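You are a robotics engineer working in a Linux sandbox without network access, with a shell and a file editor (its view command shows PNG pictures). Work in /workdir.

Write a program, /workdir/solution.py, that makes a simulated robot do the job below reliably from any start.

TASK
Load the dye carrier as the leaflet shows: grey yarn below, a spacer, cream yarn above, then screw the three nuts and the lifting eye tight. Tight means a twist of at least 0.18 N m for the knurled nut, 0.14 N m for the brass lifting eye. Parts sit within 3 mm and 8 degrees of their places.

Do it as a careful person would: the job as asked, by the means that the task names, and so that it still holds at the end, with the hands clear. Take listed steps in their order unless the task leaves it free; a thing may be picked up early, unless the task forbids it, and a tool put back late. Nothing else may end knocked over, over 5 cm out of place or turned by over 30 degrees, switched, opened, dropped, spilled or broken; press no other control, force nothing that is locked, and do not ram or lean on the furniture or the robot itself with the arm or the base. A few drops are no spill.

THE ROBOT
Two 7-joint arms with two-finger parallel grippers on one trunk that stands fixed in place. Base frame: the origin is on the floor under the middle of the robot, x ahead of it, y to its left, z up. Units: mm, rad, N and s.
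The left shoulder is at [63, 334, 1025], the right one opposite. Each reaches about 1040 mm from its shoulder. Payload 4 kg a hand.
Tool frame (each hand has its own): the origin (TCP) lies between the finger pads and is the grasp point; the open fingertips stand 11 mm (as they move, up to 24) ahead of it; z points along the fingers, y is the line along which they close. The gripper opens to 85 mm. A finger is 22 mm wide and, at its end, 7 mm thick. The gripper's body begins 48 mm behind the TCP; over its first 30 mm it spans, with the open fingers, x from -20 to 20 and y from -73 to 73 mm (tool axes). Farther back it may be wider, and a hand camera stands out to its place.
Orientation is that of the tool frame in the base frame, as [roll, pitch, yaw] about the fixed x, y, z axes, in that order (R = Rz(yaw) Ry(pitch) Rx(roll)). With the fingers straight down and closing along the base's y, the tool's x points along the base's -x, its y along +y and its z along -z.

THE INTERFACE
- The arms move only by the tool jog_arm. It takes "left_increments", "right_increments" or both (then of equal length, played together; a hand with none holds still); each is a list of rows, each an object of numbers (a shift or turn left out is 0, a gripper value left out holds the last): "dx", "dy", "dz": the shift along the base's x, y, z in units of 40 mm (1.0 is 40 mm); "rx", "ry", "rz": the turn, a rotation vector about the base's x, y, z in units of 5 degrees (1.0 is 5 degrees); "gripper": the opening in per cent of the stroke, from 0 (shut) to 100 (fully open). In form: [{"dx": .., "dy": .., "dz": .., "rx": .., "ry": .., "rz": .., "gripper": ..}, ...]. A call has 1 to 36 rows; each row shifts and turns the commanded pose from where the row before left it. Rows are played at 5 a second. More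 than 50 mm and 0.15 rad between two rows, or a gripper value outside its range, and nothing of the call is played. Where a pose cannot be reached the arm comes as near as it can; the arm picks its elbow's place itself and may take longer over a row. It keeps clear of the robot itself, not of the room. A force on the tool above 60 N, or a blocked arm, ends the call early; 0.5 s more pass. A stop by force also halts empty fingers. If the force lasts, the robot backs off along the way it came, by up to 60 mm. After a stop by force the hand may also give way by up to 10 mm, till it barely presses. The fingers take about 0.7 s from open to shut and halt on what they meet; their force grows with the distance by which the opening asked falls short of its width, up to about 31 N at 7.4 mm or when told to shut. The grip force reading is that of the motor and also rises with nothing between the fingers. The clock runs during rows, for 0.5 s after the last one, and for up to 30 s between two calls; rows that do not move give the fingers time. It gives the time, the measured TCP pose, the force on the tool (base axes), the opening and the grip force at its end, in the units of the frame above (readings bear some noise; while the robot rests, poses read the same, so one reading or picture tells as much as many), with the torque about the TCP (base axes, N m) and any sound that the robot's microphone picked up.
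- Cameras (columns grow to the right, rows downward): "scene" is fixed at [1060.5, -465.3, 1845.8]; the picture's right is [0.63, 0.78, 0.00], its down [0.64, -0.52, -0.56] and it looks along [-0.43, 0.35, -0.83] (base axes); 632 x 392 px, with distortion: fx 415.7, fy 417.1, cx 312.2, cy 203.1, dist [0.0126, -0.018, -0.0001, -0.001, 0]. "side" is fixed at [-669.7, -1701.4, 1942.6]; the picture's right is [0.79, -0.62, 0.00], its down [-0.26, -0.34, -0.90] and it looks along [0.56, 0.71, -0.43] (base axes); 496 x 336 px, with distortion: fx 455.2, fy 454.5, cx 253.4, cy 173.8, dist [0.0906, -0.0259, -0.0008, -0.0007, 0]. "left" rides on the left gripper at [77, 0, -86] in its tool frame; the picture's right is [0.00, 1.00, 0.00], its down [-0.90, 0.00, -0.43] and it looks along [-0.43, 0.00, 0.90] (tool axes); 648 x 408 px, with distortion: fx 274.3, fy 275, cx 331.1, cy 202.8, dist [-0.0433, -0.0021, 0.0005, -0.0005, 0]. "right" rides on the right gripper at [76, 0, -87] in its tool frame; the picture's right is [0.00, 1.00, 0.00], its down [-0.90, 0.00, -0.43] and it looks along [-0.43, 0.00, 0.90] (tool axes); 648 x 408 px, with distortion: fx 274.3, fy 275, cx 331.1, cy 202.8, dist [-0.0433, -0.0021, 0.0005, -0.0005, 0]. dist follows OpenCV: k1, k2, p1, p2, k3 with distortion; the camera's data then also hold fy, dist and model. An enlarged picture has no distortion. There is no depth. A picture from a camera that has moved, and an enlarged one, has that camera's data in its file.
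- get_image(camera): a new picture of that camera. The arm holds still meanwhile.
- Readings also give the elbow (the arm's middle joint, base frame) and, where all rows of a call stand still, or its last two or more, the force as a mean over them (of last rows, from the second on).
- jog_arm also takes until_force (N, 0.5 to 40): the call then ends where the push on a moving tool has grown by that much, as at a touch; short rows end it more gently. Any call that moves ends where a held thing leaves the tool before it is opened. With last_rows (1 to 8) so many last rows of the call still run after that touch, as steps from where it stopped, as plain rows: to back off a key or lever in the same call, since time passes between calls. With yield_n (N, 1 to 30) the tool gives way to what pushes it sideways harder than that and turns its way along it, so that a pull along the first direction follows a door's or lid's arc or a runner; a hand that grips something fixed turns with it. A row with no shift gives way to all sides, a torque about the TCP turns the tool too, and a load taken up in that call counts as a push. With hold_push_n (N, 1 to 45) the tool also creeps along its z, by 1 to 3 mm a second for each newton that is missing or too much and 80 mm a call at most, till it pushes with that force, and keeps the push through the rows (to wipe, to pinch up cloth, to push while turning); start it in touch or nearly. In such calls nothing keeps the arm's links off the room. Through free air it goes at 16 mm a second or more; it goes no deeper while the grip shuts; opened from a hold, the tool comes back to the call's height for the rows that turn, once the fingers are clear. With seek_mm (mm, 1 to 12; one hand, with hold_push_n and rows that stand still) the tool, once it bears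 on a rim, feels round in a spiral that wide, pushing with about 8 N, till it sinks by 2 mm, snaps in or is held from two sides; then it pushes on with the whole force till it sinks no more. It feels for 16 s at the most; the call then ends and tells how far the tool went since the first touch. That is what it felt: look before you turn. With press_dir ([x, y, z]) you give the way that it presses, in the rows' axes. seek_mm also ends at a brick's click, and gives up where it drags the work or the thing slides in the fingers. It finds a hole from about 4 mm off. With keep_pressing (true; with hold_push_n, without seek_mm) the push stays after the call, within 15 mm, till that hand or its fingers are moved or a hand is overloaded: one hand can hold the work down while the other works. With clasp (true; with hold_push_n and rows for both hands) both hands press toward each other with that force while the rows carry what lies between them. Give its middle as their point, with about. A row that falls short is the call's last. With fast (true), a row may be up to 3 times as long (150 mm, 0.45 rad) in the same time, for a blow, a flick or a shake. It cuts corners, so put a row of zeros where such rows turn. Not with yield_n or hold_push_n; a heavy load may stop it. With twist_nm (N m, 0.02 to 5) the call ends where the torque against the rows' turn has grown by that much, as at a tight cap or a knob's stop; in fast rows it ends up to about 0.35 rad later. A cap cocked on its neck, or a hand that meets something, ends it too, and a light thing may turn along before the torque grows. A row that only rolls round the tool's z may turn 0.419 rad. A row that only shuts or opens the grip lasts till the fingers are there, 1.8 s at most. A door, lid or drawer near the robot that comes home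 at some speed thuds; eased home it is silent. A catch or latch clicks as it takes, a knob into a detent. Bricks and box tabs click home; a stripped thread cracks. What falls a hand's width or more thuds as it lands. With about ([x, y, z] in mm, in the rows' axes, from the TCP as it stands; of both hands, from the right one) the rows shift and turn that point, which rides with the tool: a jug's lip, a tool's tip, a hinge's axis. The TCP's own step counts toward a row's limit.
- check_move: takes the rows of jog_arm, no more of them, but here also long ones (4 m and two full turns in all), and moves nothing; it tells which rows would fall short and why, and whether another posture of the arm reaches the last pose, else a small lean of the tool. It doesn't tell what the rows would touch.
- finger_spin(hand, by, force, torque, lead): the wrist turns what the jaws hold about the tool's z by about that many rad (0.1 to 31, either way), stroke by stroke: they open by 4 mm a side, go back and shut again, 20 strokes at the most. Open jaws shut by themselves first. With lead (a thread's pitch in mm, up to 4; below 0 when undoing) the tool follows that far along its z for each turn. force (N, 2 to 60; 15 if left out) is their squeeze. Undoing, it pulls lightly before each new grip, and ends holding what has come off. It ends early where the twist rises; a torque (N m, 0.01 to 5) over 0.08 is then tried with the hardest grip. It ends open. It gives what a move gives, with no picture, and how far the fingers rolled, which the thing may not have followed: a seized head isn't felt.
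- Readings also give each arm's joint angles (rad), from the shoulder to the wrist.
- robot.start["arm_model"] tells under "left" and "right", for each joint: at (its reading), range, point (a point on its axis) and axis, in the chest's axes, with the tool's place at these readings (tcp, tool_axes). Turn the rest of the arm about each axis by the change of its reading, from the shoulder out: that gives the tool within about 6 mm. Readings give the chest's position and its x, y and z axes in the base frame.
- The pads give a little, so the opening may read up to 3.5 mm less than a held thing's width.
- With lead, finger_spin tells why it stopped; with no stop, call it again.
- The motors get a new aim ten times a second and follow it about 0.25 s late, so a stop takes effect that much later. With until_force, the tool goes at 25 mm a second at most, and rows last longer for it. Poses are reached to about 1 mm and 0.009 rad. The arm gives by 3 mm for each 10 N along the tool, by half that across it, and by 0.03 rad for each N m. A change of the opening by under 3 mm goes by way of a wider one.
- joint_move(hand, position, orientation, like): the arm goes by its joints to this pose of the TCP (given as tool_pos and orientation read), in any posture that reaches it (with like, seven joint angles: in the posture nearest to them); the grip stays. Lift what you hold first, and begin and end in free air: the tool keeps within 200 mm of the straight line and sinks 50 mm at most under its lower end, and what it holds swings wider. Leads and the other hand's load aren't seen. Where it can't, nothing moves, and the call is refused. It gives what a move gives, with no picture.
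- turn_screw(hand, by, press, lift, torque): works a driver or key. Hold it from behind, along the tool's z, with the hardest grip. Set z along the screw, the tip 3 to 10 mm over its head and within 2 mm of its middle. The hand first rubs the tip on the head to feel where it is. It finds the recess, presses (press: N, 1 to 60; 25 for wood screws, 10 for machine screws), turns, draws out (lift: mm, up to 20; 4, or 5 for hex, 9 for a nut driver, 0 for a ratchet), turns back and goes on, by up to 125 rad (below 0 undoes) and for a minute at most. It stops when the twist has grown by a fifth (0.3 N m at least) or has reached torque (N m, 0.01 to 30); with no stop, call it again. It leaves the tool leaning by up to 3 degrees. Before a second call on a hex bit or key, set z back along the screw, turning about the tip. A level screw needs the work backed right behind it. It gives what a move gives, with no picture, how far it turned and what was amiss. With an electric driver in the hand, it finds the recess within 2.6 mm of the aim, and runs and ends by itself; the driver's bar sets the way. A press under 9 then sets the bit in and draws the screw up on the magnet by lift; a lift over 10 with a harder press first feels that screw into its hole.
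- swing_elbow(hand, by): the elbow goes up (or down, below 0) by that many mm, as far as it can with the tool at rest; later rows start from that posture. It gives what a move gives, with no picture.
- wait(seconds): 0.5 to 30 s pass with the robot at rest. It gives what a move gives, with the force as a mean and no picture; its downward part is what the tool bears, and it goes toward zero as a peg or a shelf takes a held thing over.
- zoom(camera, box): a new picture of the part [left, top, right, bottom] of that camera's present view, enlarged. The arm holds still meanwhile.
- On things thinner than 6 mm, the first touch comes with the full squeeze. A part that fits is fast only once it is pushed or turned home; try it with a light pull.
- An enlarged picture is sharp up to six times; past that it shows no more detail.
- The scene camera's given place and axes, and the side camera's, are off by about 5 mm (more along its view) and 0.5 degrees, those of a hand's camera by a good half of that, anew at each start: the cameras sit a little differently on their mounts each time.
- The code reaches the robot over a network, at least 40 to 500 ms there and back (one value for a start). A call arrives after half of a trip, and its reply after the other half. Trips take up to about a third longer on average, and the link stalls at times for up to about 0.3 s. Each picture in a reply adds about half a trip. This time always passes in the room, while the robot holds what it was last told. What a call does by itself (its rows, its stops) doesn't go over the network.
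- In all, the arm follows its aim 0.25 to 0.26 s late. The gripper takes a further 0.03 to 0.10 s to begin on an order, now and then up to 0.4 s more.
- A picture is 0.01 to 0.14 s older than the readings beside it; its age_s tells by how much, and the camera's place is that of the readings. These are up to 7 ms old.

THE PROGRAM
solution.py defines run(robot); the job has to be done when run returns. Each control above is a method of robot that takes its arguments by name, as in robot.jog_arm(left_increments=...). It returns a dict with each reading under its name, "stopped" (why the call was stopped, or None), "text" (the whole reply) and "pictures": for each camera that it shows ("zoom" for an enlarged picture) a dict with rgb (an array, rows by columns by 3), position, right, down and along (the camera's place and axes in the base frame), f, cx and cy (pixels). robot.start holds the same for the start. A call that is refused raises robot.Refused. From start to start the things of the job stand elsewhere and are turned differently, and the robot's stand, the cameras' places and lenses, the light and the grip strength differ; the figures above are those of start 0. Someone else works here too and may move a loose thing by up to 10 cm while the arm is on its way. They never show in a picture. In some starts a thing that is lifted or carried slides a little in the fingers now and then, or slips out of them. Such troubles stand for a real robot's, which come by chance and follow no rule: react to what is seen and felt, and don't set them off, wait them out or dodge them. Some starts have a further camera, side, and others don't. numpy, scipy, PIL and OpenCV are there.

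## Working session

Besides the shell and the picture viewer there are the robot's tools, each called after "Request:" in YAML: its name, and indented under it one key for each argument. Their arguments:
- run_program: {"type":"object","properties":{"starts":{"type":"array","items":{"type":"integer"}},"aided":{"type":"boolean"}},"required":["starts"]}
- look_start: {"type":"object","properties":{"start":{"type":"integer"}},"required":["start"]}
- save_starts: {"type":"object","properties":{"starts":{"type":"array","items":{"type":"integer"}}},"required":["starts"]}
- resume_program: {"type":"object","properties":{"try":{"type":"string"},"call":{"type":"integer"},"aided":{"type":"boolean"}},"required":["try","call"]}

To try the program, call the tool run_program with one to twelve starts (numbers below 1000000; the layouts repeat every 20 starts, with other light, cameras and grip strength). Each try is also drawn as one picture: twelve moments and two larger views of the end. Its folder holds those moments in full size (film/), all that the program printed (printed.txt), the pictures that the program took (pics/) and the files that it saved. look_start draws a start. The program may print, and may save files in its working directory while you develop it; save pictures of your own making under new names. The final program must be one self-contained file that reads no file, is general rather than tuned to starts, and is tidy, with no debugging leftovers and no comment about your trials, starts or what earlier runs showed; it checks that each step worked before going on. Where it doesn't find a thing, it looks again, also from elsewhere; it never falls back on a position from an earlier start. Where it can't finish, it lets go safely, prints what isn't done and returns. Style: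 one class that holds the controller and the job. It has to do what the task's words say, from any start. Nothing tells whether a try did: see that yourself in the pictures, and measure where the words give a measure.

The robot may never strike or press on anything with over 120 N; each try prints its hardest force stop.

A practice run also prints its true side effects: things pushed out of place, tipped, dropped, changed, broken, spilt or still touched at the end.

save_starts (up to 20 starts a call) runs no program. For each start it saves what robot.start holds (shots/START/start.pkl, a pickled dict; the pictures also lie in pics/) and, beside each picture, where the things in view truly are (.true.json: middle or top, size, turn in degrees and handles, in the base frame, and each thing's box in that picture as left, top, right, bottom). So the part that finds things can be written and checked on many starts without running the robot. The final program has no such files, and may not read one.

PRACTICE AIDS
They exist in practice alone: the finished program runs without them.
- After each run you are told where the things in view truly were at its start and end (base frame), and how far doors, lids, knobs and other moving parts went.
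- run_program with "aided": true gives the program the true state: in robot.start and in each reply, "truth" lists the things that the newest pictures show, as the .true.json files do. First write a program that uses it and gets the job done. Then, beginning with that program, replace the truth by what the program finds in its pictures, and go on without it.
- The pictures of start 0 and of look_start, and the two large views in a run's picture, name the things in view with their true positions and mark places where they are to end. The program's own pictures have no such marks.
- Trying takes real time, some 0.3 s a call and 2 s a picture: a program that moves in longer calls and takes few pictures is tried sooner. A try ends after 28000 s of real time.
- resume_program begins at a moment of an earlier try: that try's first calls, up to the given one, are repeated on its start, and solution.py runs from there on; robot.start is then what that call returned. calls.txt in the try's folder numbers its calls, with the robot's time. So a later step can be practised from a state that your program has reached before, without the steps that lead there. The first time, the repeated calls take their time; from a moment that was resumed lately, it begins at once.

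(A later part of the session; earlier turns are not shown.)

```bash
cd /workdir; cat src/c_plan.py src/d_fit.py
```

```text
    # ---------------------------------------------------------------- room to move

    def rod(self, index):
        """The foot of a spindle, or of the post, at the level of the table."""
        centre = np.r_[self.carrier[:2], self.table]
        return centre if index == POST else centre + SPINDLE_CIRCLE * heading(self.carrier[2] + 120.0 * index)

    def tip(self, index):
        return self.rod(index) + UP * (POST_TIP if index == POST else SPINDLE_TIP)

    @staticmethod
    def drum(foot, radius, height):
        """Small spheres (x, y, z, radius) that outline an upright cylinder."""
        ring = heading(np.linspace(0, 360, int(radius * 0.6) + 2)[1:])
        rims = [foot + ring * (radius - 1) + UP * z for z in np.arange(height - 1, 0, -24)]
        points = np.vstack(rims + [foot + ring[::2] * radius / 2 + UP * (height - 1)])
        return np.c_[points, np.full(len(points), 1.5)]

    def obstacles(self, without=None):
        """All that stands on the table, as spheres; without is a part or a rod's top part to leave out."""
        groups = [self.easel]
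        for part in self.parts:
            size = KINDS[part.kind]
            if part is not without and lying(part):
                groups.append(self.drum(self.surface(middle_of(part)), np.hypot(size.radius, size.height / 2), 2 * size.radius))
            elif part is not without:
                groups.append(self.drum(part.foot, size.radius, size.height))
        if self.carrier is not None:
            groups.append(self.drum(self.rod(POST), PLATE_RADIUS, PLATE_TOP))
            for index, stack in enumerate(self.loaded):
                tip = self.tip(index)
                groups.append(np.array([[*(tip - UP * z), 4 if z < 14 else 6] for z in range(3, 125, 8)]))
                for kind in stack[:-1] if without == index else stack:
                    size = KINDS[kind]
                    groups.append(self.drum(self.rod(index) + UP * size.seat, size.radius, size.height))
        return np.vstack(groups)

    def clearance(self, hand, poses, opening, spheres):
        """For each pose, about how far the hand, wrist and forearm stay from the spheres and the table."""
        poses = np.atleast_2d(poses)
        frames = axes(poses)
        wrists = poses[:, :3] - WRIST_TO_TCP * frames[:, :, 2]
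        low, high = np.minimum(poses[:, :3], wrists).min(0) - 130, np.maximum(poses[:, :3], wrists).max(0) + 130
        tall = spheres[spheres[:, 2] > wrists[:, 2].min() - 110]
        spheres = spheres[((spheres[:, :3] > low) & (spheres[:, :3] < high)).all(1)]
        x, y, z = np.moveaxis((spheres[None, :, :3] - poses[:, None, :3]) @ frames, 2, 0)
        y, half, behind = np.abs(y), opening / 2, fingertip(opening) - z

        def solid(*faces):
            return np.max(faces, axis=0)

        outer = np.interp(behind, [7, 9, 28, 45, 60, 90], [half + 8, half + 14, half + 15, half + 32, half + 33, 73])
        fingers = solid(np.abs(x) - np.interp(behind, [28, 38], [11, 20]), 0.8 * (y - outer), -behind,
                        np.minimum(half - y, z + 48), -z - 110)
        body = solid(np.hypot(x, y) - np.interp(z, [-150, -120], [49, 43]), z + 80, -z - WRIST_TO_TCP - 50)
        fittings = solid(x - 100, -x - 53, y - 22, z + 80, -z - 140)
        module = solid(x - 82, -x, y - 50, z + 130, -z - 200)
        gaps = (np.min([fingers, body, fittings, module], axis=0) - spheres[:, 3]).min(1, initial=99.0)
        inward = unit(self.shoulder[hand] - wrists)[:, None]
        offsets = tall[None, :, :3] - wrists[:, None]
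        along = np.clip((offsets * inward).sum(2, keepdims=True), 0, FOREARM)
        forearm = np.linalg.norm(offsets - along * inward, axis=2) - 48 - tall[:, 3]
        corners = poses[:, 2:3] + frames[:, 2] @ np.array([[-53, 0, -80], [100, 0, -80]]).T
        return np.min([gaps, forearm.min(1, initial=99.0), corners.min(1) - self.table], axis=0)

    def slack(self, hand, poses):
        """For each pose, the reach to spare; negative where the arm or wrist cannot take it."""
        poses = np.atleast_2d(poses)
        frames = axes(poses)
        along = frames[:, :, 2]
        span = poses[:, :3] - WRIST_TO_TCP * along - self.shoulder[hand]
        length = np.linalg.norm(span, axis=1)
        cosine = (length ** 2 + FOREARM ** 2 - UPPER_ARM ** 2) / (2 * length * FOREARM)
        rise = (np.arcsin(span[:, 2] / length) - np.arccos(np.clip(cosine, -1, 1)))[:, None]
        forearm, sideways = heading(bearing(span)) * np.cos(rise) + UP * np.sin(rise), heading(bearing(span) + 90)
        bend = np.degrees(np.arccos(np.clip((forearm * along).sum(1), -1, 1)))
        swivel = np.degrees(np.arctan2(np.abs((along * sideways).sum(1)), (along * np.cross(sideways, forearm)).sum(1)))
        twist = np.maximum(np.abs(poses[:, 3] + poses[:, 5] - bearing(span)), np.abs(bearing((forearm[:, None] @ frames)[:, 0])))
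        return np.min([REACH - length, length - 290, 5 * (112 - bend), 5 * (bend - 15),
                       3 * (45 + bend - swivel), 3 * (150 - twist)], axis=0)

    def margins(self, hand, poses, spheres):
        """Clearance of the hand and of what it holds, at each pose of a route."""
        gaps = self.clearance(hand, poses, self.opening(hand), spheres)
        lowest, part = poses[:, 2] - 28, self.held[hand]
        for level in (0, KINDS[part.kind].height) if part else ():
            radius = KINDS[part.kind].radius
            ends = poses[:, :3] + axes(poses) @ (part.offset + level * vertical(part.tilt))
            ends[:, 2] -= radius * np.abs(heading(part.tilt - poses[:, 4])[:, 1])
            offsets = spheres[None, :, :3] - ends[:, None]
            away = np.maximum(np.linalg.norm(offsets[..., :2], axis=2) - radius, -offsets[..., 2])
            gaps, lowest = np.minimum(gaps, (away - spheres[:, 3]).min(1)), np.minimum(lowest, ends[:, 2])
        return np.minimum(gaps, lowest - self.table - 45)

    def route(self, hand, goal):
        """The corner poses of a short route that stays in reach and keeps clear of things."""
        spheres, ends = self.obstacles(), np.array([self.pose[hand], goal])
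        end_gaps, least_slack = self.margins(hand, ends, spheres), min(0, self.slack(hand, ends).min() - 3)

        def free(first, second):
            poses = between(first, second, 10, 5)
            away = np.linalg.norm(poses[:, None] - ends, axis=2)
            needed = np.minimum(wanted, (end_gaps - 2 + 0.05 * away).min(1))
            return self.slack(hand, poses).min() >= least_slack and all(
                (self.margins(hand, poses[k::4], spheres) >= needed[k::4]).all() for k in range(min(4, len(poses))))

        def length(poses):
            return np.linalg.norm(np.diff(poses, axis=0) * [1, 1, 1, 4, 4, 4], axis=1).sum()

        wanted = 18
        if free(*ends):
            return [goal]
        trees, found = ([[ends[0]]], [[goal]]), []
        spread = np.array([70, 70, 60, 25, 0 if self.held[hand] else 8, 0])
        for count in range(4000):
            wanted = 18 if count < 1200 or found else 8
            grown, other = trees[count % 2], trees[1 - count % 2]
            branch = grown[int(len(grown) * self.random.uniform() ** 2)]
            corner = branch[-1] + (self.random.normal(size=6) + [0, 0, 0.8, 0, 0, 0]) * spread * self.random.uniform(0.2, 1.3)
            if corner[0] > ends[:, 0].min() - 90 and free(branch[-1], corner):
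                grown.append(branch + [corner])
                partner = other[self.random.integers(len(other))]
                if free(corner, partner[-1]):
                    poses = (grown[-1] + partner[::-1])[::-1 if count % 2 else 1]
                    for k in range(len(poses) - 2, 0, -1):
                        if free(poses[k - 1], poses[k + 1]):
                            del poses[k]
                    found.append(poses)
            if len(found) >= 10 or (found and count > 500):
                return min(found, key=length)[1:]
        raise RuntimeError(f'no free route for the {hand} arm')

    # ---------------------------------------------------------------- choice of grips

    @staticmethod
    def grip_offset(kind, tilt):
        """Where an upright part's foot lies in the tool frame when it is gripped at this tilt."""
        size, sine = KINDS[kind], np.sin(np.radians(tilt))
        shift = -12 * sine if size.grip < 10 else 0.0
        height = size.grip + (11 - abs(shift)) * abs(sine) * (size.grip < 10)
        return np.array([shift, 0, fingertip(size.width)]) - height * vertical(tilt)

    @staticmethod
    def pose_for(point, offset, yaw, tilt, roll=0.0):
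        """The pose that brings a point of the tool frame to a point of the base frame."""
        pose = np.array([0, 0, 0, yaw, tilt, roll], float)
        pose[:3] = point - axes(pose) @ offset
        return pose

    def yaws(self, hand, point, step=10):
        ahead = bearing(point - self.shoulder[hand])
        return ahead + np.arange(-140, 141, step), ahead

    @staticmethod
    def strain(slack, gap, turn):
        """The cost of working near the limit of reach, near other things and with a turned wrist."""
        return 0.4 * max(0, 20 - slack) + 2.5 * max(0, 10 - gap) + 0.04 * abs(turn)

    def grip_pose(self, part, yaw, tilt):
        """The pose in which the fingers close on a part that stands or lies."""
        if not lying(part):
            return self.pose_for(part.foot, self.grip_offset(part.kind, tilt), yaw, tilt)
        waist, (sine, _, cosine) = part.foot + part.frame[:, 2] * KINDS[part.kind].waist, np.abs(vertical(tilt))
        depth = min(10, (waist[2] - self.surface(waist)[2] - 2.5 - 11 * sine) / cosine)
        return self.pose_for(waist, np.array([0, 0, fingertip(width_of(part)) - depth]), yaw + askew(part, yaw), tilt)

    def pick_plan(self, hand, part, tilt, most_askew=25):
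        """The best way to take the part at this tilt, or None. A lying part is taken so that it can be stood up."""
        spheres, (yaws, ahead) = self.obstacles(without=part), self.yaws(hand, part.foot)
        plans = []
        for yaw in yaws[[abs(askew(part, yaw)) < most_askew for yaw in yaws]]:
            pose = self.grip_pose(part, yaw, tilt)
            poses = np.array([raised(pose, z) for z in (0, 20, 40, HOVER)])
            slack = self.slack(hand, poses).min()
            if slack > 0:
                gap = self.clearance(hand, poses, width_of(part) + 16, spheres).min()
                cost = self.strain(slack, gap, yaw - ahead) + 0.3 * abs(askew(part, pose[3])) + 0.25 * abs(tilt)
                cost += max(0, abs(upright_at(part, pose) - 20) - 35) + 0.02 * apart(part.foot, self.shoulder[hand])
                if gap > 2:
                    plans.append(Record(cost=cost, hand=hand, part=part, pose=pose))
        return cheapest(plans)

    def place_plan(self, hand, kind, index, offset, tilt):
        """The best way to put a held part on a rod, with the height of its foot on release; or None."""
        size, spheres, rod = KINDS[kind], self.obstacles(), self.rod(index)
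        top = self.tip(index)[2] - self.table + 14
        heights = np.r_[size.rest, np.arange(size.rest + 4, min(size.rest + 64, top - 20), 4.0), top - 14, top]
        yaws, ahead = self.yaws(hand, rod)
        plans = []
        for yaw in yaws:
            poses = np.array([raised(self.pose_for(rod, offset, yaw, tilt), z) for z in heights])
            slack = self.slack(hand, poses[[0, -1]]).min()
            if slack > 0:
                gaps = self.clearance(hand, poses, size.width + 10, spheres)
                gaps = np.minimum.accumulate(gaps[::-1])[::-1]
                for height, gap in zip(heights[:-2], gaps):
                    if gap > 3:
                        drop = height - size.rest
                        cost = self.strain(slack, gap + 3, yaw - ahead) + 0.3 * drop + 0.006 * drop ** 2
                        plans.append(Record(cost=cost, yaw=yaw, release=height))
        return cheapest(plans)

    def load_plan(self, kind, rods):
        """Shares the standing parts of a kind out among the rods and returns the easiest of those moves, or None."""
        parts = [part for part in self.parts if part.kind == kind and not lying(part)]
        moves = {pair: [] for pair in itertools.product(range(len(parts)), rods)}
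        for hand, tilt in itertools.product(HANDS, (0, 8, 15, 22, 29, 36, -10, -20)):
            picks = [self.pick_plan(hand, part, tilt) for part in parts]
            for index in rods if any(picks) else ():
                place = self.place_plan(hand, kind, index, self.grip_offset(kind, tilt), tilt)
                for number, pick in enumerate(picks):
                    if pick and place:
                        moves[number, index].append(Record(**vars(pick) | {'cost': pick.cost + place.cost, 'rod': index}))
        count = min(len(parts), len(rods))
        shares = [[cheapest(moves[pair]) for pair in zip(numbers, indices)]
                  for numbers in itertools.permutations(range(len(parts)), count)
                  for indices in itertools.combinations(rods, count)]
        return cheapest(min(shares, key=lambda share: sum(move.cost if move else 1000 for move in share)))

    def shift_plan(self, kind):
        """The best way to take any loose part of a kind, only to put it down again; or None."""
        parts = [part for part in self.parts if part.kind == kind]
        return cheapest(self.pick_plan(*choice, 50) for choice in itertools.product(HANDS, parts, range(-25, 61, 5)))

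    def down_plan(self, hand):
        """The best way to stand the held part on a free spot, as upright as the arm can hold it; or None.

        A part that is too far over to be stood up at once is laid on its side.
        """
        part, spheres, plans = self.held[hand], self.obstacles(), []
        size, spots = KINDS[part.kind], []
        wanted = part.tilt - np.sign(part.tilt) * FALLEN[part.kind][0] * (abs(part.tilt - 20) > 107)
        tilts = {np.clip(wanted, -min(more, 25), 30 + more) for more in (0, 10, 20, 27, 32)}
        for spot in self.spots:
            room = np.linalg.norm(spheres[:, :2] - spot[:2], axis=1).min() - size.radius
            if room > 12:
                cost = 0.03 * apart(spot, self.shoulder[hand]) + 0.3 * max(0, 50 - room) + self.random.uniform(0, 5)
                spots.append(Record(cost=cost, place=spot))
        for spot in sorted(spots, key=lambda spot: spot.cost)[:15]:
            yaws, ahead = self.yaws(hand, spot.place, 20)
            for yaw, tilt in itertools.product(yaws, tilts):
                pose = self.pose_for(resting(part.kind, spot.place, yaw, part.tilt - tilt).foot, part.offset, yaw, tilt)
                poses = np.array([raised(pose, z) for z in (0, 30, HOVER)])
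                slack = self.slack(hand, poses).min()
                if slack > 0:
                    gap = self.clearance(hand, poses, width_of(part) + 22, spheres).min()
                    if gap > 6:
                        cost = self.strain(slack, gap, (yaw - ahead) * (1 + abs(tilt) / 15)) + abs(wanted - tilt)
                        plans.append(Record(cost=spot.cost + cost, pose=pose))
        return cheapest(plans)

    def stroke_offset(self, kind, tilt):
        """Like grip_offset, for screwing: the eye is then held by its ring."""
        if kind == 'eye':
            return np.array([0, 0, fingertip(26) - 7]) - RING_HEIGHT * vertical(tilt)
        return self.grip_offset(kind, tilt)

    def stroke_plan(self, kind, index):
        """The best hand, tilt and range of yaw for screwing a part down, or None."""
        size, spheres = KINDS[kind], self.obstacles(without=index)
        foot = self.rod(index) + UP * size.seat
        least, most = (110, 110) if kind == 'eye' else (40, 180)
        plans = []
        for hand, tilt in itertools.product(HANDS, (0, 8, 15, 22, 29, 36)):
            yaws, _ = self.yaws(hand, foot, 5)
            poses = np.array([self.pose_for(foot, self.stroke_offset(kind, tilt), yaw, tilt) for yaw in yaws])
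            free = (self.slack(hand, raised(poses, 25)) > 0) & (self.clearance(hand, poses, 44, spheres) > 4)
            for first in np.flatnonzero(free):
                length = np.argmin(np.r_[free[first:], False])
                span = min(5 * (length - 1), most)
                if span >= least:
                    high = yaws[first] + 2.5 * (length - 1) + span / 2
                    cost = 3000 / span + tilt * 0.5 + 15 * bool(tilt) - 0.01 * length + 6 * self.at_rest(hand)
                    plans.append(Record(cost=cost, kind=kind, hand=hand, tilt=tilt, high=high, low=high - span))
        return cheapest(plans)

    def viewpoint(self, hand, point, distance, tilt, roll=0.0):
        """A free pose near the one asked for, with the point in front of the fingers; or None."""
        yaw = bearing(point - self.shoulder[hand])
        changes = sorted(itertools.product(range(-60, 61, 15), range(0, 50, 5), (0, 30, 60, 120)),
                         key=lambda change: abs(change[0]) / 3 + change[1] + change[2] / 4)
        poses = np.array([self.pose_for(point, np.array([10, 0, distance + back]), yaw + turn, min(60, tilt + lean), roll)
                          for turn, lean, back in changes])
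        spheres = self.obstacles()
        for pose in poses[self.slack(hand, poses) > 5]:
            if self.margins(hand, pose[None], spheres)[0] > 20:
                return pose
        return None

    @staticmethod
    def easel_spheres(easel):
        """The leaflet's stand: a board that leans back over a flat base, with ribs behind it."""
        front, points = -EASEL.half_depth, []
        for side in np.linspace(-EASEL.half_width, EASEL.half_width, 22):
            points += [(front + EASEL.lean * share, side, EASEL.height * share) for share in np.linspace(0, 1, 17)]
            points += [(depth, side, -3) for depth in np.linspace(front, -front, 10) if abs(side) > 200 or depth > 90]
            points += [(-front - 70 * share, side, 210 * share) for share in np.linspace(0, 1, 9) if 100 < abs(side) < 145]
        return np.c_[np.array(points) @ easel.frame.T + easel.foot, np.full(len(points), 7.0)]

    # ---------------------------------------------------------------- pictures

    def view_of(self, hand, picture):
        """A picture as brightness, warmth and greenness, with its camera and where the fingers cover it."""
        red, green, blue = np.moveaxis(np.log(picture['rgb'].astype(np.float32) + 6), 2, 0)
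        view = Record(hand=hand, image=np.dstack([(red + green + blue) / 3, red - blue, green - (red + blue) / 2]),
                      place=np.array(picture['position'], float), f=picture['f'], middle=[picture['cx'], picture['cy']],
                      frame=np.array([picture[name] for name in ('right', 'down', 'along')], float).T,
                      bend=picture.get('dist', [0, 0])[:2], free=np.ones(red.shape, np.uint8))
        (place, frame), half, tip = self.measured(hand), self.opening(hand) / 2, fingertip(self.opening(hand))
        pad = grid((-12, 12), (half - 1, half + 10), (tip + 2, tip - 38))
        outer = grid((-13, 13), (half + 2, half + 34), (tip - 40, tip - 60))
        inner = np.vstack([grid((-20, 20), (half + 2, half + 16), (tip - 28,)), grid((-20, 20), (4, 50), (-62,))])
        for corners, side in itertools.product((pad, outer, inner, grid((-20, 20), (0, 40), (-46, -62))), (1, -1)):
            pixels = self.project(view, place + corners * [1, side, 1] @ frame.T)
            cv2.fillConvexPoly(view.free, cv2.convexHull(pixels.astype(np.int32)), 0)
        return view

    def lens_of(self, hand):
        """A hand's whole view, in its tool frame."""
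        (place, frame), view = self.measured(hand), self.view_of(hand, self.state['pictures'][hand])
        view.place, view.frame = (view.place - place) @ frame, frame.T @ view.frame
        return view

    def look(self, hand, point=None, radius=0):
        """A new view from a hand's camera, enlarged round the point if one is given."""
        if point is None:
            return self.view_of(hand, self.robot.get_image(camera=hand)['pictures'][hand])
        (place, frame), whole = self.measured(hand), copy(self.lens[hand])
        whole.place, whole.frame = place + frame @ whole.place, frame @ whole.frame
        corners = self.project(whole, point + radius * grid((-1, 1), (-1, 1)) @ whole.frame.T)
        size = np.array(whole.free.shape[::-1])
        low = np.clip(corners.min(0), 0, size - 40)
        box = [int(side) for side in (*low, *np.clip(corners.max(0), low + 40, size))]
        return self.view_of(hand, self.robot.zoom(camera=hand, box=box)['pictures']['zoom'])

    def camera(self, view):
        """The camera's place and axes, corrected for the way it sits on its mount."""
        mount = self.mount[view.hand]
        return view.place + view.frame @ mount[:3], view.frame @ rotation(mount[3:])

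    def project(self, view, points):
        place, frame = self.camera(view)
        local = (points - place) @ frame
        flat = local[..., :2] / np.maximum(local[..., 2:], 1)
        if view.bend[0]:
            square = np.minimum((flat ** 2).sum(-1, keepdims=True), 3)
            flat *= 1 + view.bend[0] * square + view.bend[1] * square ** 2
        return (flat * view.f + view.middle).astype(np.float32)

    def sample(self, view, image, points):
        """The image's values at a two-dimensional array of points."""
        return cv2.remap(image, self.project(view, points), None, cv2.INTER_LINEAR, borderMode=cv2.BORDER_REPLICATE)

    def in_view(self, view, points):
        return cv2.remap(view.free, self.project(view, points), None, cv2.INTER_NEAREST) > 0

    def contour(self, view, body, others=()):
        """What the view should show of a body's outline: points, normals and the colours inside them."""
        camera = self.camera(view)[0]
        lines = [outline(item, camera) for item in body]
        points, normals = (np.vstack(part) for part in zip(*lines))
        colours = np.repeat([colour_of(item) for item in body], [len(line[0]) for line in lines], axis=0)
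        seen = self.in_view(view, points[None])[0]
        for item in [*body, *others]:
            seen &= ~hidden(points, camera, item)
        return points[seen], normals[seen], colours[seen]

    def edges(self, view, points, normals, colours, band):
        """How strong an edge with the wanted colour on its inner side runs through each point."""
        scale = view.f / np.linalg.norm(points[0].mean(0) - view.place)
        band = max(band, 1.3 / scale, 0.8)
        image = cv2.GaussianBlur(view.image, (0, 0), 0.5 * band * scale)
        deep, inner, outer = (self.sample(view, image, points + k * band * normals) for k in (-1.7, -1, 1))
        inside = likeness(deep - self.wood[view.hand], colours[:, 0], colours[:, 1])
        return inside * np.linalg.norm((outer - inner) * CONTRAST, axis=-1)

    def search(self, views, bodies, shifts, band, others=()):
        """Of these bodies, each tried at all the shifts, the one that matches the views best."""
        best = -1, None
        for body in bodies:
            total, count = np.zeros(len(shifts)), 5
            for view in views:
                points, normals, colours = self.contour(view, body, others)
                if len(points):
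                    total += saturated(self.edges(view, points + shifts[:, None], normals, colours, band)).sum(1)
                    count += len(points)
            if total.max() / count > best[0]:
                best = total.max() / count, moved(body, shifts[total.argmax()])
        return best[1]

    def fit(self, views, body, freedom, reaches, others=()):
        """Draws a body onto the edges near it. Returns it with the share of its outline that was found.

        Each row of freedom is a likely change: shift and turn of the body, then of the camera's mount.
        """
        freedom = np.pad(freedom, ((0, 0), (0, 12 - freedom.shape[1])))
        total, share = np.zeros(len(freedom)), 0.0
        for reach in reaches:
            steps, matches = np.linspace(-reach, reach, 15), []
            for view in views:
                points, normals, colours = self.contour(view, body, others)
                if len(points) < 8:
                    continue
                strength = self.edges(view, points + steps[:, None, None] * normals, normals, colours, reach / 4)
                peak = 1 + (strength * np.exp(-(steps[:, None] / reach) ** 2))[1:-1].argmax(0)
                before, top, after = (strength[peak + k, np.arange(len(peak))] for k in (-1, 0, 1))
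                offset = np.clip((after - before) / np.maximum(4 * top - 2 * before - 2 * after, 1e-6), -1, 1)
                camera, frame = self.camera(view)
                slopes = np.c_[normals, np.radians(np.cross(points - body[0].foot, normals)),
                               -normals @ frame, -np.radians(np.cross(points - camera, normals)) @ frame]
                matches.append(np.c_[steps[peak] + offset * reach / 7, saturated(top), slopes @ freedom.T])
            if not matches:
                return body, 0.0
            matches = np.vstack(matches)
            gaps, trust, slopes = matches[:, 0], matches[:, 1], matches[:, 2:]
            weights = trust
            for _ in range(4):
                change = np.linalg.solve(slopes.T * weights @ slopes + np.eye(len(total)), slopes.T * weights @ gaps - total)
                weights = trust / (1 + ((gaps - slopes @ change) * 3 / reach) ** 2)
            total, step, share = total + change, change @ freedom, weights.sum() / (len(weights) + 5)
            body = moved(body, step[:3], step[3:6])
            self.mount[views[0].hand] += step[6:]
        return body, share
```

```bash
cd /workdir; cat src/d_see.py src/z_dev.py src/z_tip.py; cat t_tw.py t_err.py
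```

```text
    # ---------------------------------------------------------------- finding things

    def carrier_body(self):
        """The carrier with all that is on its spindles."""
        body = [thing('plate', self.rod(POST), self.carrier[2]), thing('post', self.rod(POST))]
        for index in range(POST):
            body.append(thing('spindle', self.rod(index)))
            body += [thing(kind, self.rod(index) + UP * KINDS[kind].seat) for kind in self.loaded[index]]
        return body

    def surface(self, point):
        """The point of the table, or of the carrier's plate, that lies under this one."""
        return np.r_[point[:2], self.table + PLATE_TOP * (apart(point, self.carrier) < PLATE_RADIUS)]

    def best_views(self, views, point):
        """Those of the views that show a point best."""
        views = sorted(views, key=lambda view: np.linalg.norm(view.place - point))
        return [view for view in views if self.in_view(view, point[None, None] + 20 * UP).all()][:4] or views[:1]

    def blobs(self, views, kind, radius, height, count):
        """The places on the table that look most like a spot of this colour and size."""
        xs, ys = np.arange(250, 1000, 4.0), np.arange(-800, 700, 4.0)
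        points = grid(xs, ys, [self.table + height]).reshape(len(xs), len(ys), 3)
        total, seen = 0, 0.3
        for view in views:
            inside = self.in_view(view, points)
            total += inside * likeness(self.sample(view, view.image, points) - self.wood[view.hand], *COLOURS[kind])
            seen += inside
        share = (total / seen).astype(np.float32)
        score = cv2.GaussianBlur(share, (0, 0), radius / 7) - cv2.GaussianBlur(share, (0, 0), radius / 3)
        peaks = np.argwhere((score == cv2.dilate(score, np.ones((9, 9)))) & (score > 0.06))
        return [points[i, j] - UP * height for i, j in sorted(peaks, key=lambda peak: -score[tuple(peak)])[:count]]

    def locate(self, views, kind, point, leans, grain, reach):
        """The best match for a part near the point, in any of these leans; its share tells how good that is."""
        others = self.carrier_body() if apart(point, self.carrier) < 220 else ()
        steps, parts = np.arange(-reach, reach + 1, grain), []
        for lean in leans:
            turns = bool(lean % 180 or kind == 'eye')
            yaws = np.arange(0, 360 if lean % 90 else 180, 15.0) if turns else [0.0]
            bodies = [[resting(kind, self.surface(point), yaw, lean)] for yaw in yaws]
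            body = self.search(views, bodies, grid(steps, steps), 0.8 * grain, others)
            reaches = np.array([2, 1.3, 1, 1]) * (grain if len(views) > 1 else 1.3)
            (part,), part.share = self.fit(views, body, np.diag([5, 5, 0, 0, 0, 10 * turns]), reaches, others)
            parts.append(part)
            if part.share > 0.5:
                break
        return max(parts, key=lambda part: part.share - 0.06 * lying(part))

    def find_carrier(self, views, places, yaws, reach, others=()):
        """Looks for the carrier round these places and takes over what it finds. Returns whether it did."""
        known, steps = self.carrier, np.arange(-reach, reach + 1, 4.0)
        for place in places:
            near, bodies = self.best_views(views, place), []
            plate = self.search(near, [[thing('plate', place)]], grid(steps, steps), 4, others)[0]
            for yaw in yaws:
                self.carrier = np.r_[plate.foot[:2], yaw]
                bodies.append(self.carrier_body())
            body = self.search(near, bodies, np.zeros((1, 3)), 3, others)
            body, share = self.fit(near, body, np.diag([5, 5, 0, 0, 0, 5]), (8, 5, 3), others)
            self.note('find_carrier', share, body[0].foot, yaw_of(body[0]))
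            if share > 0.19:
                self.carrier = np.r_[body[0].foot[:2], yaw_of(body[0])]
                return True
        self.carrier = known
        return False

    def find_easel(self, views):
        steps, freedom = np.arange(-240, 241, 15.0), np.diag([20, 20, 0, 0, 0, 5])
        bodies = [[thing('easel', place, yaw)] for place in self.blobs(views, 'easel', 150, 60, 2) for yaw in range(-21, 22, 6)]
        if bodies:
            body = self.search(views, bodies, grid(steps / 2, steps), 12)
            body, _ = self.fit(views, body, freedom, (28, 18, 10, 6))
            body = self.search(views, [body], np.arange(-150, 151, 3.0)[:, None] * body[0].frame[:, 1], 4)
            (easel,), share = self.fit(views, body, freedom, (10, 6, 6))
            self.note('easel', share, easel.foot, yaw_of(easel))
            if share > 0.2:
                self.easel = self.easel_spheres(easel)

    def open_rods(self, kind):
        """The rods that still lack a part of this kind."""
        return [index for index, stack in enumerate(STACKS) if kind in stack and kind not in self.loaded[index]]

    def off_rods(self, point):
        return all(apart(point, self.rod(index)) > 16 for index in range(len(STACKS)))

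    def count(self, kind):
        return sum(part.kind == kind for part in self.parts)

    def find_parts(self, views):
        """Lists the loose parts. Where more things look like a part than there are, it keeps the likeliest."""
        self.parts = []
        for kind in filter(self.open_rods, KINDS):
            size, wanted, found = KINDS[kind], len(self.open_rods(kind)), []
            places = [place for place in self.blobs(views, kind, size.radius, 0.55 * size.height, 9) if self.off_rods(place)]
            for leans, (rank, place) in itertools.product(([0], FALLEN[kind]), enumerate(places)):
                sure = [part for part in found + self.parts if part.share > 0.42]
                if leans[0] and sum(part.kind == kind for part in sure) >= wanted:
                    break
                if all(apart(place, middle_of(part)) > 25 for part in sure):
                    part = self.locate(self.best_views(views, place), kind, place, leans, 3, 12)
                    if part.share > (0.2 if lying(part) else 0.24) and self.off_rods(middle_of(part)):
                        part.share -= sum(doubt for other, spot, doubt in self.doubts if other == kind and apart(place, spot) < 20)
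                        part.share -= 0.01 * rank + 0.12 * (apart(place, self.carrier) > 500)
                        found.append(part)
            self.note('found', kind, [(*middle_of(p)[:2].round().tolist(), round(float(p.frame[2, 2]), 1), round(float(p.share), 2)) for p in found])
            for part in sorted(found, key=lambda part: -part.share):
                if self.count(kind) < wanted and all(apart(middle_of(part), middle_of(other)) > 25 for other in self.parts):
                    self.parts.append(part)
            if not self.spots and self.count(kind) == wanted:
                others = [place for place in places if all(apart(place, part.foot) > 40 for part in self.parts)]
                self.doubts += [(kind, place, 0.12) for place in others]

    def survey(self, shift):
        """Looks down on the whole table with both hands, finds the carrier and returns the views."""
        views = []
        for hand, ys in ('left', (300, 30)), ('right', (-400, -100)):
            self.take_turn(hand)
            self.grip(hand, 85)
            self.go_to_rest(hand)
            for x, y, tilt in (440, ys[0], 24), (600, ys[0], 28), (600, ys[1], 28), (440, ys[1], 24):
                self.travel(hand, np.array([x + shift[0], y + shift[1], self.table + 340, 0, tilt, 0]))
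                views.append(self.look(hand))
            if hand not in self.wood:
                colours = np.vstack([view.image[:220:4, ::4].reshape(-1, 3) for view in views[-4:]])
                self.wood[hand] = np.median(colours[np.abs(colours[:, 1] - np.percentile(colours[:, 1], 70)) < 0.12], axis=0)
        if self.carrier is None:
            found = self.find_carrier(views, self.blobs(views, 'plate', PLATE_RADIUS, PLATE_TOP, 5), np.arange(-60, 60, 8.0), 24)
        else:
            found = self.find_carrier(views, [self.rod(POST)], self.carrier[2] + np.arange(-40, 41, 8.0), 108)
        if not len(self.easel):
            self.find_easel(views)
        if not found:
            raise RuntimeError('the carrier was not found')
        return views

    def look_round(self):
        """Surveys the table, from other places each time, and lists the loose parts."""
        views = self.survey(self.random.uniform((-60, -70), (10, 70)) * bool(self.wood))
        if not self.spots:
            self.calibrate()
        self.find_parts(views)
        if not self.spots:
            self.spots = [self.surface(middle_of(part)) for part in self.parts]

    def calibrate(self):
        """Learns the table's height and how the cameras sit on the hands, by looking at the carrier from all sides."""
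        point, views = self.rod(POST) + UP * 90, {'right': [], 'left': []}
        for hand, (tilt, roll, distance) in itertools.product(views, ((25, -100, 150), (15, 0, 130), (48, 0, 150), (25, 100, 150))):
            self.take_turn(hand)
            pose = self.viewpoint(hand, point, distance, tilt, roll)
            if pose is not None:
                self.travel(hand, pose)
                views[hand].append(self.look(hand, point, 110))
        for unsure in 20, 0:
            heights, freedom = [self.table], np.diag([20, 20, unsure, 0, 0, 10, 3, 3, 3, 0.4, 0.4, 0.4])
            for hand in views:
                self.mount[hand] = np.zeros(6)
                body, share = self.fit(views[hand], self.carrier_body(), freedom, (12, 8, 5, 3, 2, 1.5, 1.5))
                self.note('calibrate', hand, len(views[hand]), share, body[0].foot, yaw_of(body[0]), self.mount[hand])
                if share < 0.3:
                    self.carrier = None
                    raise RuntimeError('the carrier was not seen clearly')
                self.carrier = np.r_[body[0].foot[:2], yaw_of(body[0])]
                heights.append(body[0].foot[2])
            self.table = np.median(heights)

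    def sight(self, hand, part):
        """Looks at a loose part from close by and corrects its place."""
        middle = middle_of(part)
        seen = self.locate([self.look(hand, middle + 5 * UP, 55)], part.kind, middle, [0, *FALLEN[part.kind]], 2, 14)
        self.note('sight', part.kind, seen.share, middle_of(seen), middle_of(seen) - middle, seen.frame[2, 2], yaw_of(seen))
        if seen.share < 0.27:
            self.doubts.append((part.kind, middle, 0.25))
            raise RuntimeError(f'the {KINDS[part.kind].name} is not where it was seen')
        part.foot, part.frame = seen.foot, seen.frame

    def check_carrier(self, hand, others):
        """Corrects the carrier's place from where the hand now is. Returns whether it was seen."""
        for attempt in range(2):
            views = [self.look(hand, self.rod(POST) + UP * 60, 115)]
            body, share = self.fit(views, self.carrier_body(), np.diag([4, 4, 0, 0, 0, 4]), (6, 4, 2.5, 1.5, 1.2), others)
            self.note('carrier', share, body[0].foot[:2], yaw_of(body[0]))
            if share > 0.21:
                self.carrier = np.r_[body[0].foot[:2], self.carrier[2] + wrap(yaw_of(body[0]) - self.carrier[2])]
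                return True
            yaws = self.carrier[2] + np.arange(-40, 41, 8.0)
            if attempt or not self.find_carrier([self.look(hand)], [self.rod(POST)], yaws, 108, others):
                return False

    def in_hand(self, hand):
        """The held part as it is believed to be."""
        (place, frame), part, pose = self.measured(hand), self.held[hand], self.pose[hand]
        return thing(part.kind, place + frame @ part.offset, pose[3], part.tilt - pose[4], 90)

    def check_hold(self, hand):
        """Looks whether the held part has sunk or turned in the fingers, and corrects for that."""
        part, item, (place, frame) = self.held[hand], self.in_hand(hand), self.measured(hand)
        size, ahead, across = KINDS[part.kind], heading(self.pose[hand][3]), heading(self.pose[hand][3] + 90)
        views = [self.look(hand, item.foot + UP * 0.7 * size.height, size.radius + 16)]
        swing = np.r_[np.cross(UP * (size.grip + 6), across) * np.radians(2), 2 * across]
        freedom = np.array([[0, 0, 2, 0, 0, 0], [*0.15 * ahead, 0, 0, 0], [*0.5 * across, 0, 0, 0], swing])
        body = self.search(views, [[item]], grid([0], [0], np.arange(-13, 1.0)), 1.2)
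        (seen,), share = self.fit(views, body, freedom, (4, 3, 2, 1.5, 1))
        sunk, lean = item.foot[2] - seen.foot[2], np.degrees(np.arcsin(seen.frame[:, 2] @ ahead))
        self.note('hold', share, sunk, lean, (seen.foot - item.foot) @ ahead)
        if share > 0.2 and abs(lean) > 3:
            part.offset, part.tilt = (seen.foot - place) @ frame * [1, 0, 1], self.pose[hand][4] + lean
        elif share > 0.2 and sunk > 3:
            part.offset = part.offset - sunk * UP @ frame

    def seen_on(self, hand, index):
        """Looks for the top part of a rod. Returns it, with the height of its foot over the table, or None."""
        kind = self.loaded[index][-1]
        size = KINDS[kind]
        self.check_carrier(hand, [thing(kind, self.rod(index) + UP * size.rest)])
        seat = self.rod(index) + UP * size.seat
        others = [item for item in self.carrier_body() if item.kind != kind or np.linalg.norm(item.foot - seat) > 1]
        views = [self.look(hand, seat + UP * 0.8 * size.height, 50)]
        bodies = [[thing(kind, seat, yaw)] for yaw in (np.arange(0, 180, 10.0) if kind == 'eye' else [0.0])]
        body = self.search(views, bodies, grid([0], [0], np.arange(-1, self.tip(index)[2] - seat[2], 1.5)), 1.2, others)
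        (part,), share = self.fit(views, body, np.diag([0.5, 0.5, 1, 0, 0, 5 * (kind == 'eye')]), (3, 2, 1.5, 1.2), others)
        part.height = part.foot[2] - self.table
        self.note('seen_on', kind, index, share, part.foot - seat, yaw_of(part))
        return part if share > (0.14 if kind == 'grey' else 0.24) else None

    def inspect(self, hand, index, highest):
        """Like seen_on, but looks again from the side where the part is not seen, or higher than it should be."""
        part = self.seen_on(hand, index)
        for tilt in 45, 25:
            if part and part.height < highest:
                break
            pose = self.viewpoint(hand, self.tip(index), 90, tilt)
            if pose is not None:
                self.travel(hand, pose)
                part = self.seen_on(hand, index) or part
        if not part:
            raise RuntimeError(f'the {KINDS[self.loaded[index].pop()].name} is not on the carrier')
        return part



# ---- development only
import json as _json, sys as _sys, time as _time
np.set_printoptions(suppress=True, linewidth=250, precision=2)
CAP = 2000
class _Cap(BaseException): pass
def _note(self, *a):
    with open('log.txt', 'a') as f:
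        print(self.state['time_s'], *[round(float(x), 2) if isinstance(x, (float, np.floating)) else x for x in a], file=f)
CarrierLoader.note = _note
class _Spy:
    def __init__(s, robot): s.r = robot; s.job = None
    def __getattr__(s, name):
        f = getattr(s.r, name)
        if name in ('start', 'Refused'): return f
        def call(**k):
            j = s.job
            if j.state['time_s'] > CAP: raise _Cap
            r = f(**k)
            if name in ('zoom', 'get_image'):
                h = k['camera']; p, R = j.measured(h); part = j.held[h]
                with open('pics.jsonl', 'a') as o:
                    print(_json.dumps(dict(hand=h, tag=_sys._getframe(2).f_code.co_name, p=p.tolist(), R=R.tolist(), pose=j.pose[h].tolist(), opening=j.opening(h),
                        truth=[t for t in r.get('truth', []) if 'size' in t], loaded=j.loaded, t=j.state['time_s'], carrier=None if j.carrier is None else j.carrier.tolist(), table=float(j.table),
                        mount=j.mount[h].tolist(), wood=j.wood[h].tolist() if h in j.wood else None, held=part and [part.kind, part.offset.tolist(), float(part.tilt)])), file=o)
            elif r.get('stopped') and 'torque grew' not in r['stopped'] and 'until_force' not in k or 'out of reach' in r['text']:
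                j.note('STOP', name, (r.get('stopped') or r['text'][r['text'].index('out of reach'):])[:200])
            return r
        return call
def run(robot):
    spy = _Spy(robot); spy.job = job = CarrierLoader(spy)
    try: job.run()
    except _Cap: print('CAP', job.undone())
    print('time', job.state['time_s'], 'cpu', round(_time.process_time()))

CAP = 640
def _tip(job, kind, rng, again=False):
    parts = [p for p in job.parts if p.kind == kind and lying(p) == again]
    parts = [min(parts, key=lambda p: p.foot[0])]
    def plan():
        ps = [job.pick_plan(h, p, t) for h in HANDS for p in parts for t in (-30, -20, -10, 0)]
        for q in filter(None, ps): q.cost += 3 * q.pose[4]
        if again:
            ps = []
            for h in HANDS:
                for t in (-30, -20, -10, 0):
                    pose = job.grip_pose(parts[0], yaw_of(parts[0]) + 180, t); pose[3] = wrap(pose[3])
                    if job.slack(h, [pose, raised(pose, HOVER)]).min() > 0 and job.clearance(h, pose, 54, job.obstacles(without=parts[0]))[0] > 2:
                        ps.append(Record(cost=t, hand=h, part=parts[0], pose=pose))
        return cheapest(ps)
    m = job.take(plan)
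    if not m: return job.note('TIP none', kind)
    part, size = m.part, KINDS[kind]
    mid = part.offset + vertical(part.tilt) * size.height / 2
    part.tilt = 62.; part.offset = mid - vertical(62) * (max(size.radius, 20) + 5)
    old = job.yaws
    for k in range(8):
        y = rng.uniform(-130, 130) if k < 7 else 0
        job.yaws = lambda h, p, step=10: (old(h, p)[1] + np.array([y]), old(h, p)[1] + y)
        d = job.down_plan(m.hand)
        if d and d.pose[4] > 57: break
    del job.yaws
    job.down_plan = lambda h: d
    job.empty(m.hand); del job.down_plan
    job.parts.append(resting(kind, job.surface(d.pose[:3] + axes(d.pose) @ mid), d.pose[3] + 180, FALLEN[kind][0])); job.parts[-1].share = .3
    job.note('TIPPED', kind, middle_of(job.parts[-1]))
def run(robot):
    spy = _Spy(robot); spy.job = job = CarrierLoader(spy)
    rng = np.random.default_rng(int(abs(robot.start['left_tool_pos'][0] * 10 + robot.start['right_tool_pos'][1] * 1000)))
    try:
        job.empty('left'); job.empty('right'); job.look_round()
        for kind, again in [(rng.choice(['grey', 'cream', 'spacer']), False), ('eye', False), ('nut', False)] + [('nut', True)] * int(rng.uniform() < .5):
            try: _tip(job, str(kind), rng, again)
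            except (RuntimeError, ValueError) as e: job.note('TIPFAIL', kind, e); job.empty('left'); job.empty('right')
        for round_ in range(4):
            job.look_round()
            down = [p for p in job.parts if lying(p)]
            print('round', round_, round(job.state['time_s']), len(job.parts), [(p.kind, middle_of(p)[:2].round().tolist(), round(float(p.frame[2, 2]), 1)) for p in down])
            if not down and len(job.parts) == 13: break
            for p in down:
                try:
                    m = job.take(lambda: cheapest(job.pick_plan(h, p, t) for h in HANDS for t in range(-25, 51, 5)))
                    if m:
                        d = job.down_plan(m.hand); job.down_plan = lambda h: d
                        try: job.empty(m.hand)
                        finally: del job.down_plan
                        job.parts.append(thing(p.kind, job.surface(d.pose[:3] + axes(d.pose) @ p.offset))); job.parts[-1].share = .3
                    else: print('no plan', p.kind)
                except RuntimeError as e: print('setback', e); job.empty('left'); job.empty('right')
    except _Cap: print('CAP')
import sys,re,glob,numpy as np
for d in sorted(glob.glob(f'runs/{sys.argv[1]}_*')):
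    if len(sys.argv)>2 and d.split('start')[1] not in sys.argv[2:]: continue
    L=open(d+'/log.txt').read().splitlines(); o=''; n=0
    for l in L:
        if ' screw ' in l:
            m=re.search(r"kind='(\w+)', hand='(\w+)', tilt=(\d+)",l); o=f"{d.split('start')[1]} {m[1]} t{m[3]}"; n=0; seg=[]; segs=[]
        if ' turn ' in l:
            y=l.split()[2]; op=l.split(']')[3].split()[:2]
            if 'torque grew' in l: seg=[]; segs.append(seg)
        if ' twist ' in l: seg.append([float(x) for x in re.findall(r'\[(.*?)\]',l)[0].split()]); g=op[1]
        if 'screwed' in l:
            print(o,'grip',g,l.split()[-1],' | '.join(f"n{len(s)} last3 {np.mean(s[-3:],0).round(2)} max {np.mean(s,1).max():.2f}" for s in segs[:2] if s),f'segs {len(segs)}')
import re,glob,json,sys,numpy as np
from off2 import *
for d in sorted(glob.glob(f'runs/{sys.argv[1]}_*')):
    L=[json.loads(l) for l in open(d+'/pics.jsonl')]; log=open(d+'/log.txt').read().splitlines()
    car=[t['centre'] for l in L for t in l['truth'] if t['name']=='dye carrier'][0]
    ea=[t for l in L for t in l['truth'] if t['name']=='leaflet'][:1]
    e=[l for l in log if ' easel ' in l][0]; ev=[float(x) for x in re.findall(r'-?\d+\.?\d*',e)]
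    s=f"{d[-2:]} easel {ev[1]} err {np.array(ev[2:4])-ea[0]['centre'][:2]} yaw {ev[5]-ea[0]['yaw']-90:.0f} |"
    rods=[np.array(car[:2])+50*heading(120.*k)[:2] for k in range(3)]+[np.array(car[:2])]
    last={}
    for l in L:
        if l['tag']=='check_hold' and l['held'][0] in('nut','eye'):
            foot=np.array(l['p'])+np.array(l['R'])@l['held'][1]; k=int(np.argmin([apart(foot,r) for r in rods])); last[l['t']]=(k,foot,l)
    for t,(k,foot,l) in last.items():
        nxt=[x for x in log if float(x.split()[0])>t and (' lower ' in x or ' hold ' in x or 'seen_on' in x)]
        if ' hold ' in nxt[0]: continue
        n=0
        while ' lower ' in nxt[n]: n+=1
        tr=[q['centre'] for q in l['truth'] if kindof(q)==l['held'][0] and apart(q['centre'],rods[k])<12]
        cam=np.array(l['carrier'][:2])+(50*heading(l['carrier'][2]+120.*k)[:2] if k<3 else 0)
        f=lambda v:'%.1f,%.1f'%tuple(v[:2])
        s+=f" {l['hand'][0]}{l['held'][0][0]} cam {f(cam-rods[k])} foot {f(foot[:2]-rods[k])} n{n} |"
    print(s)
```

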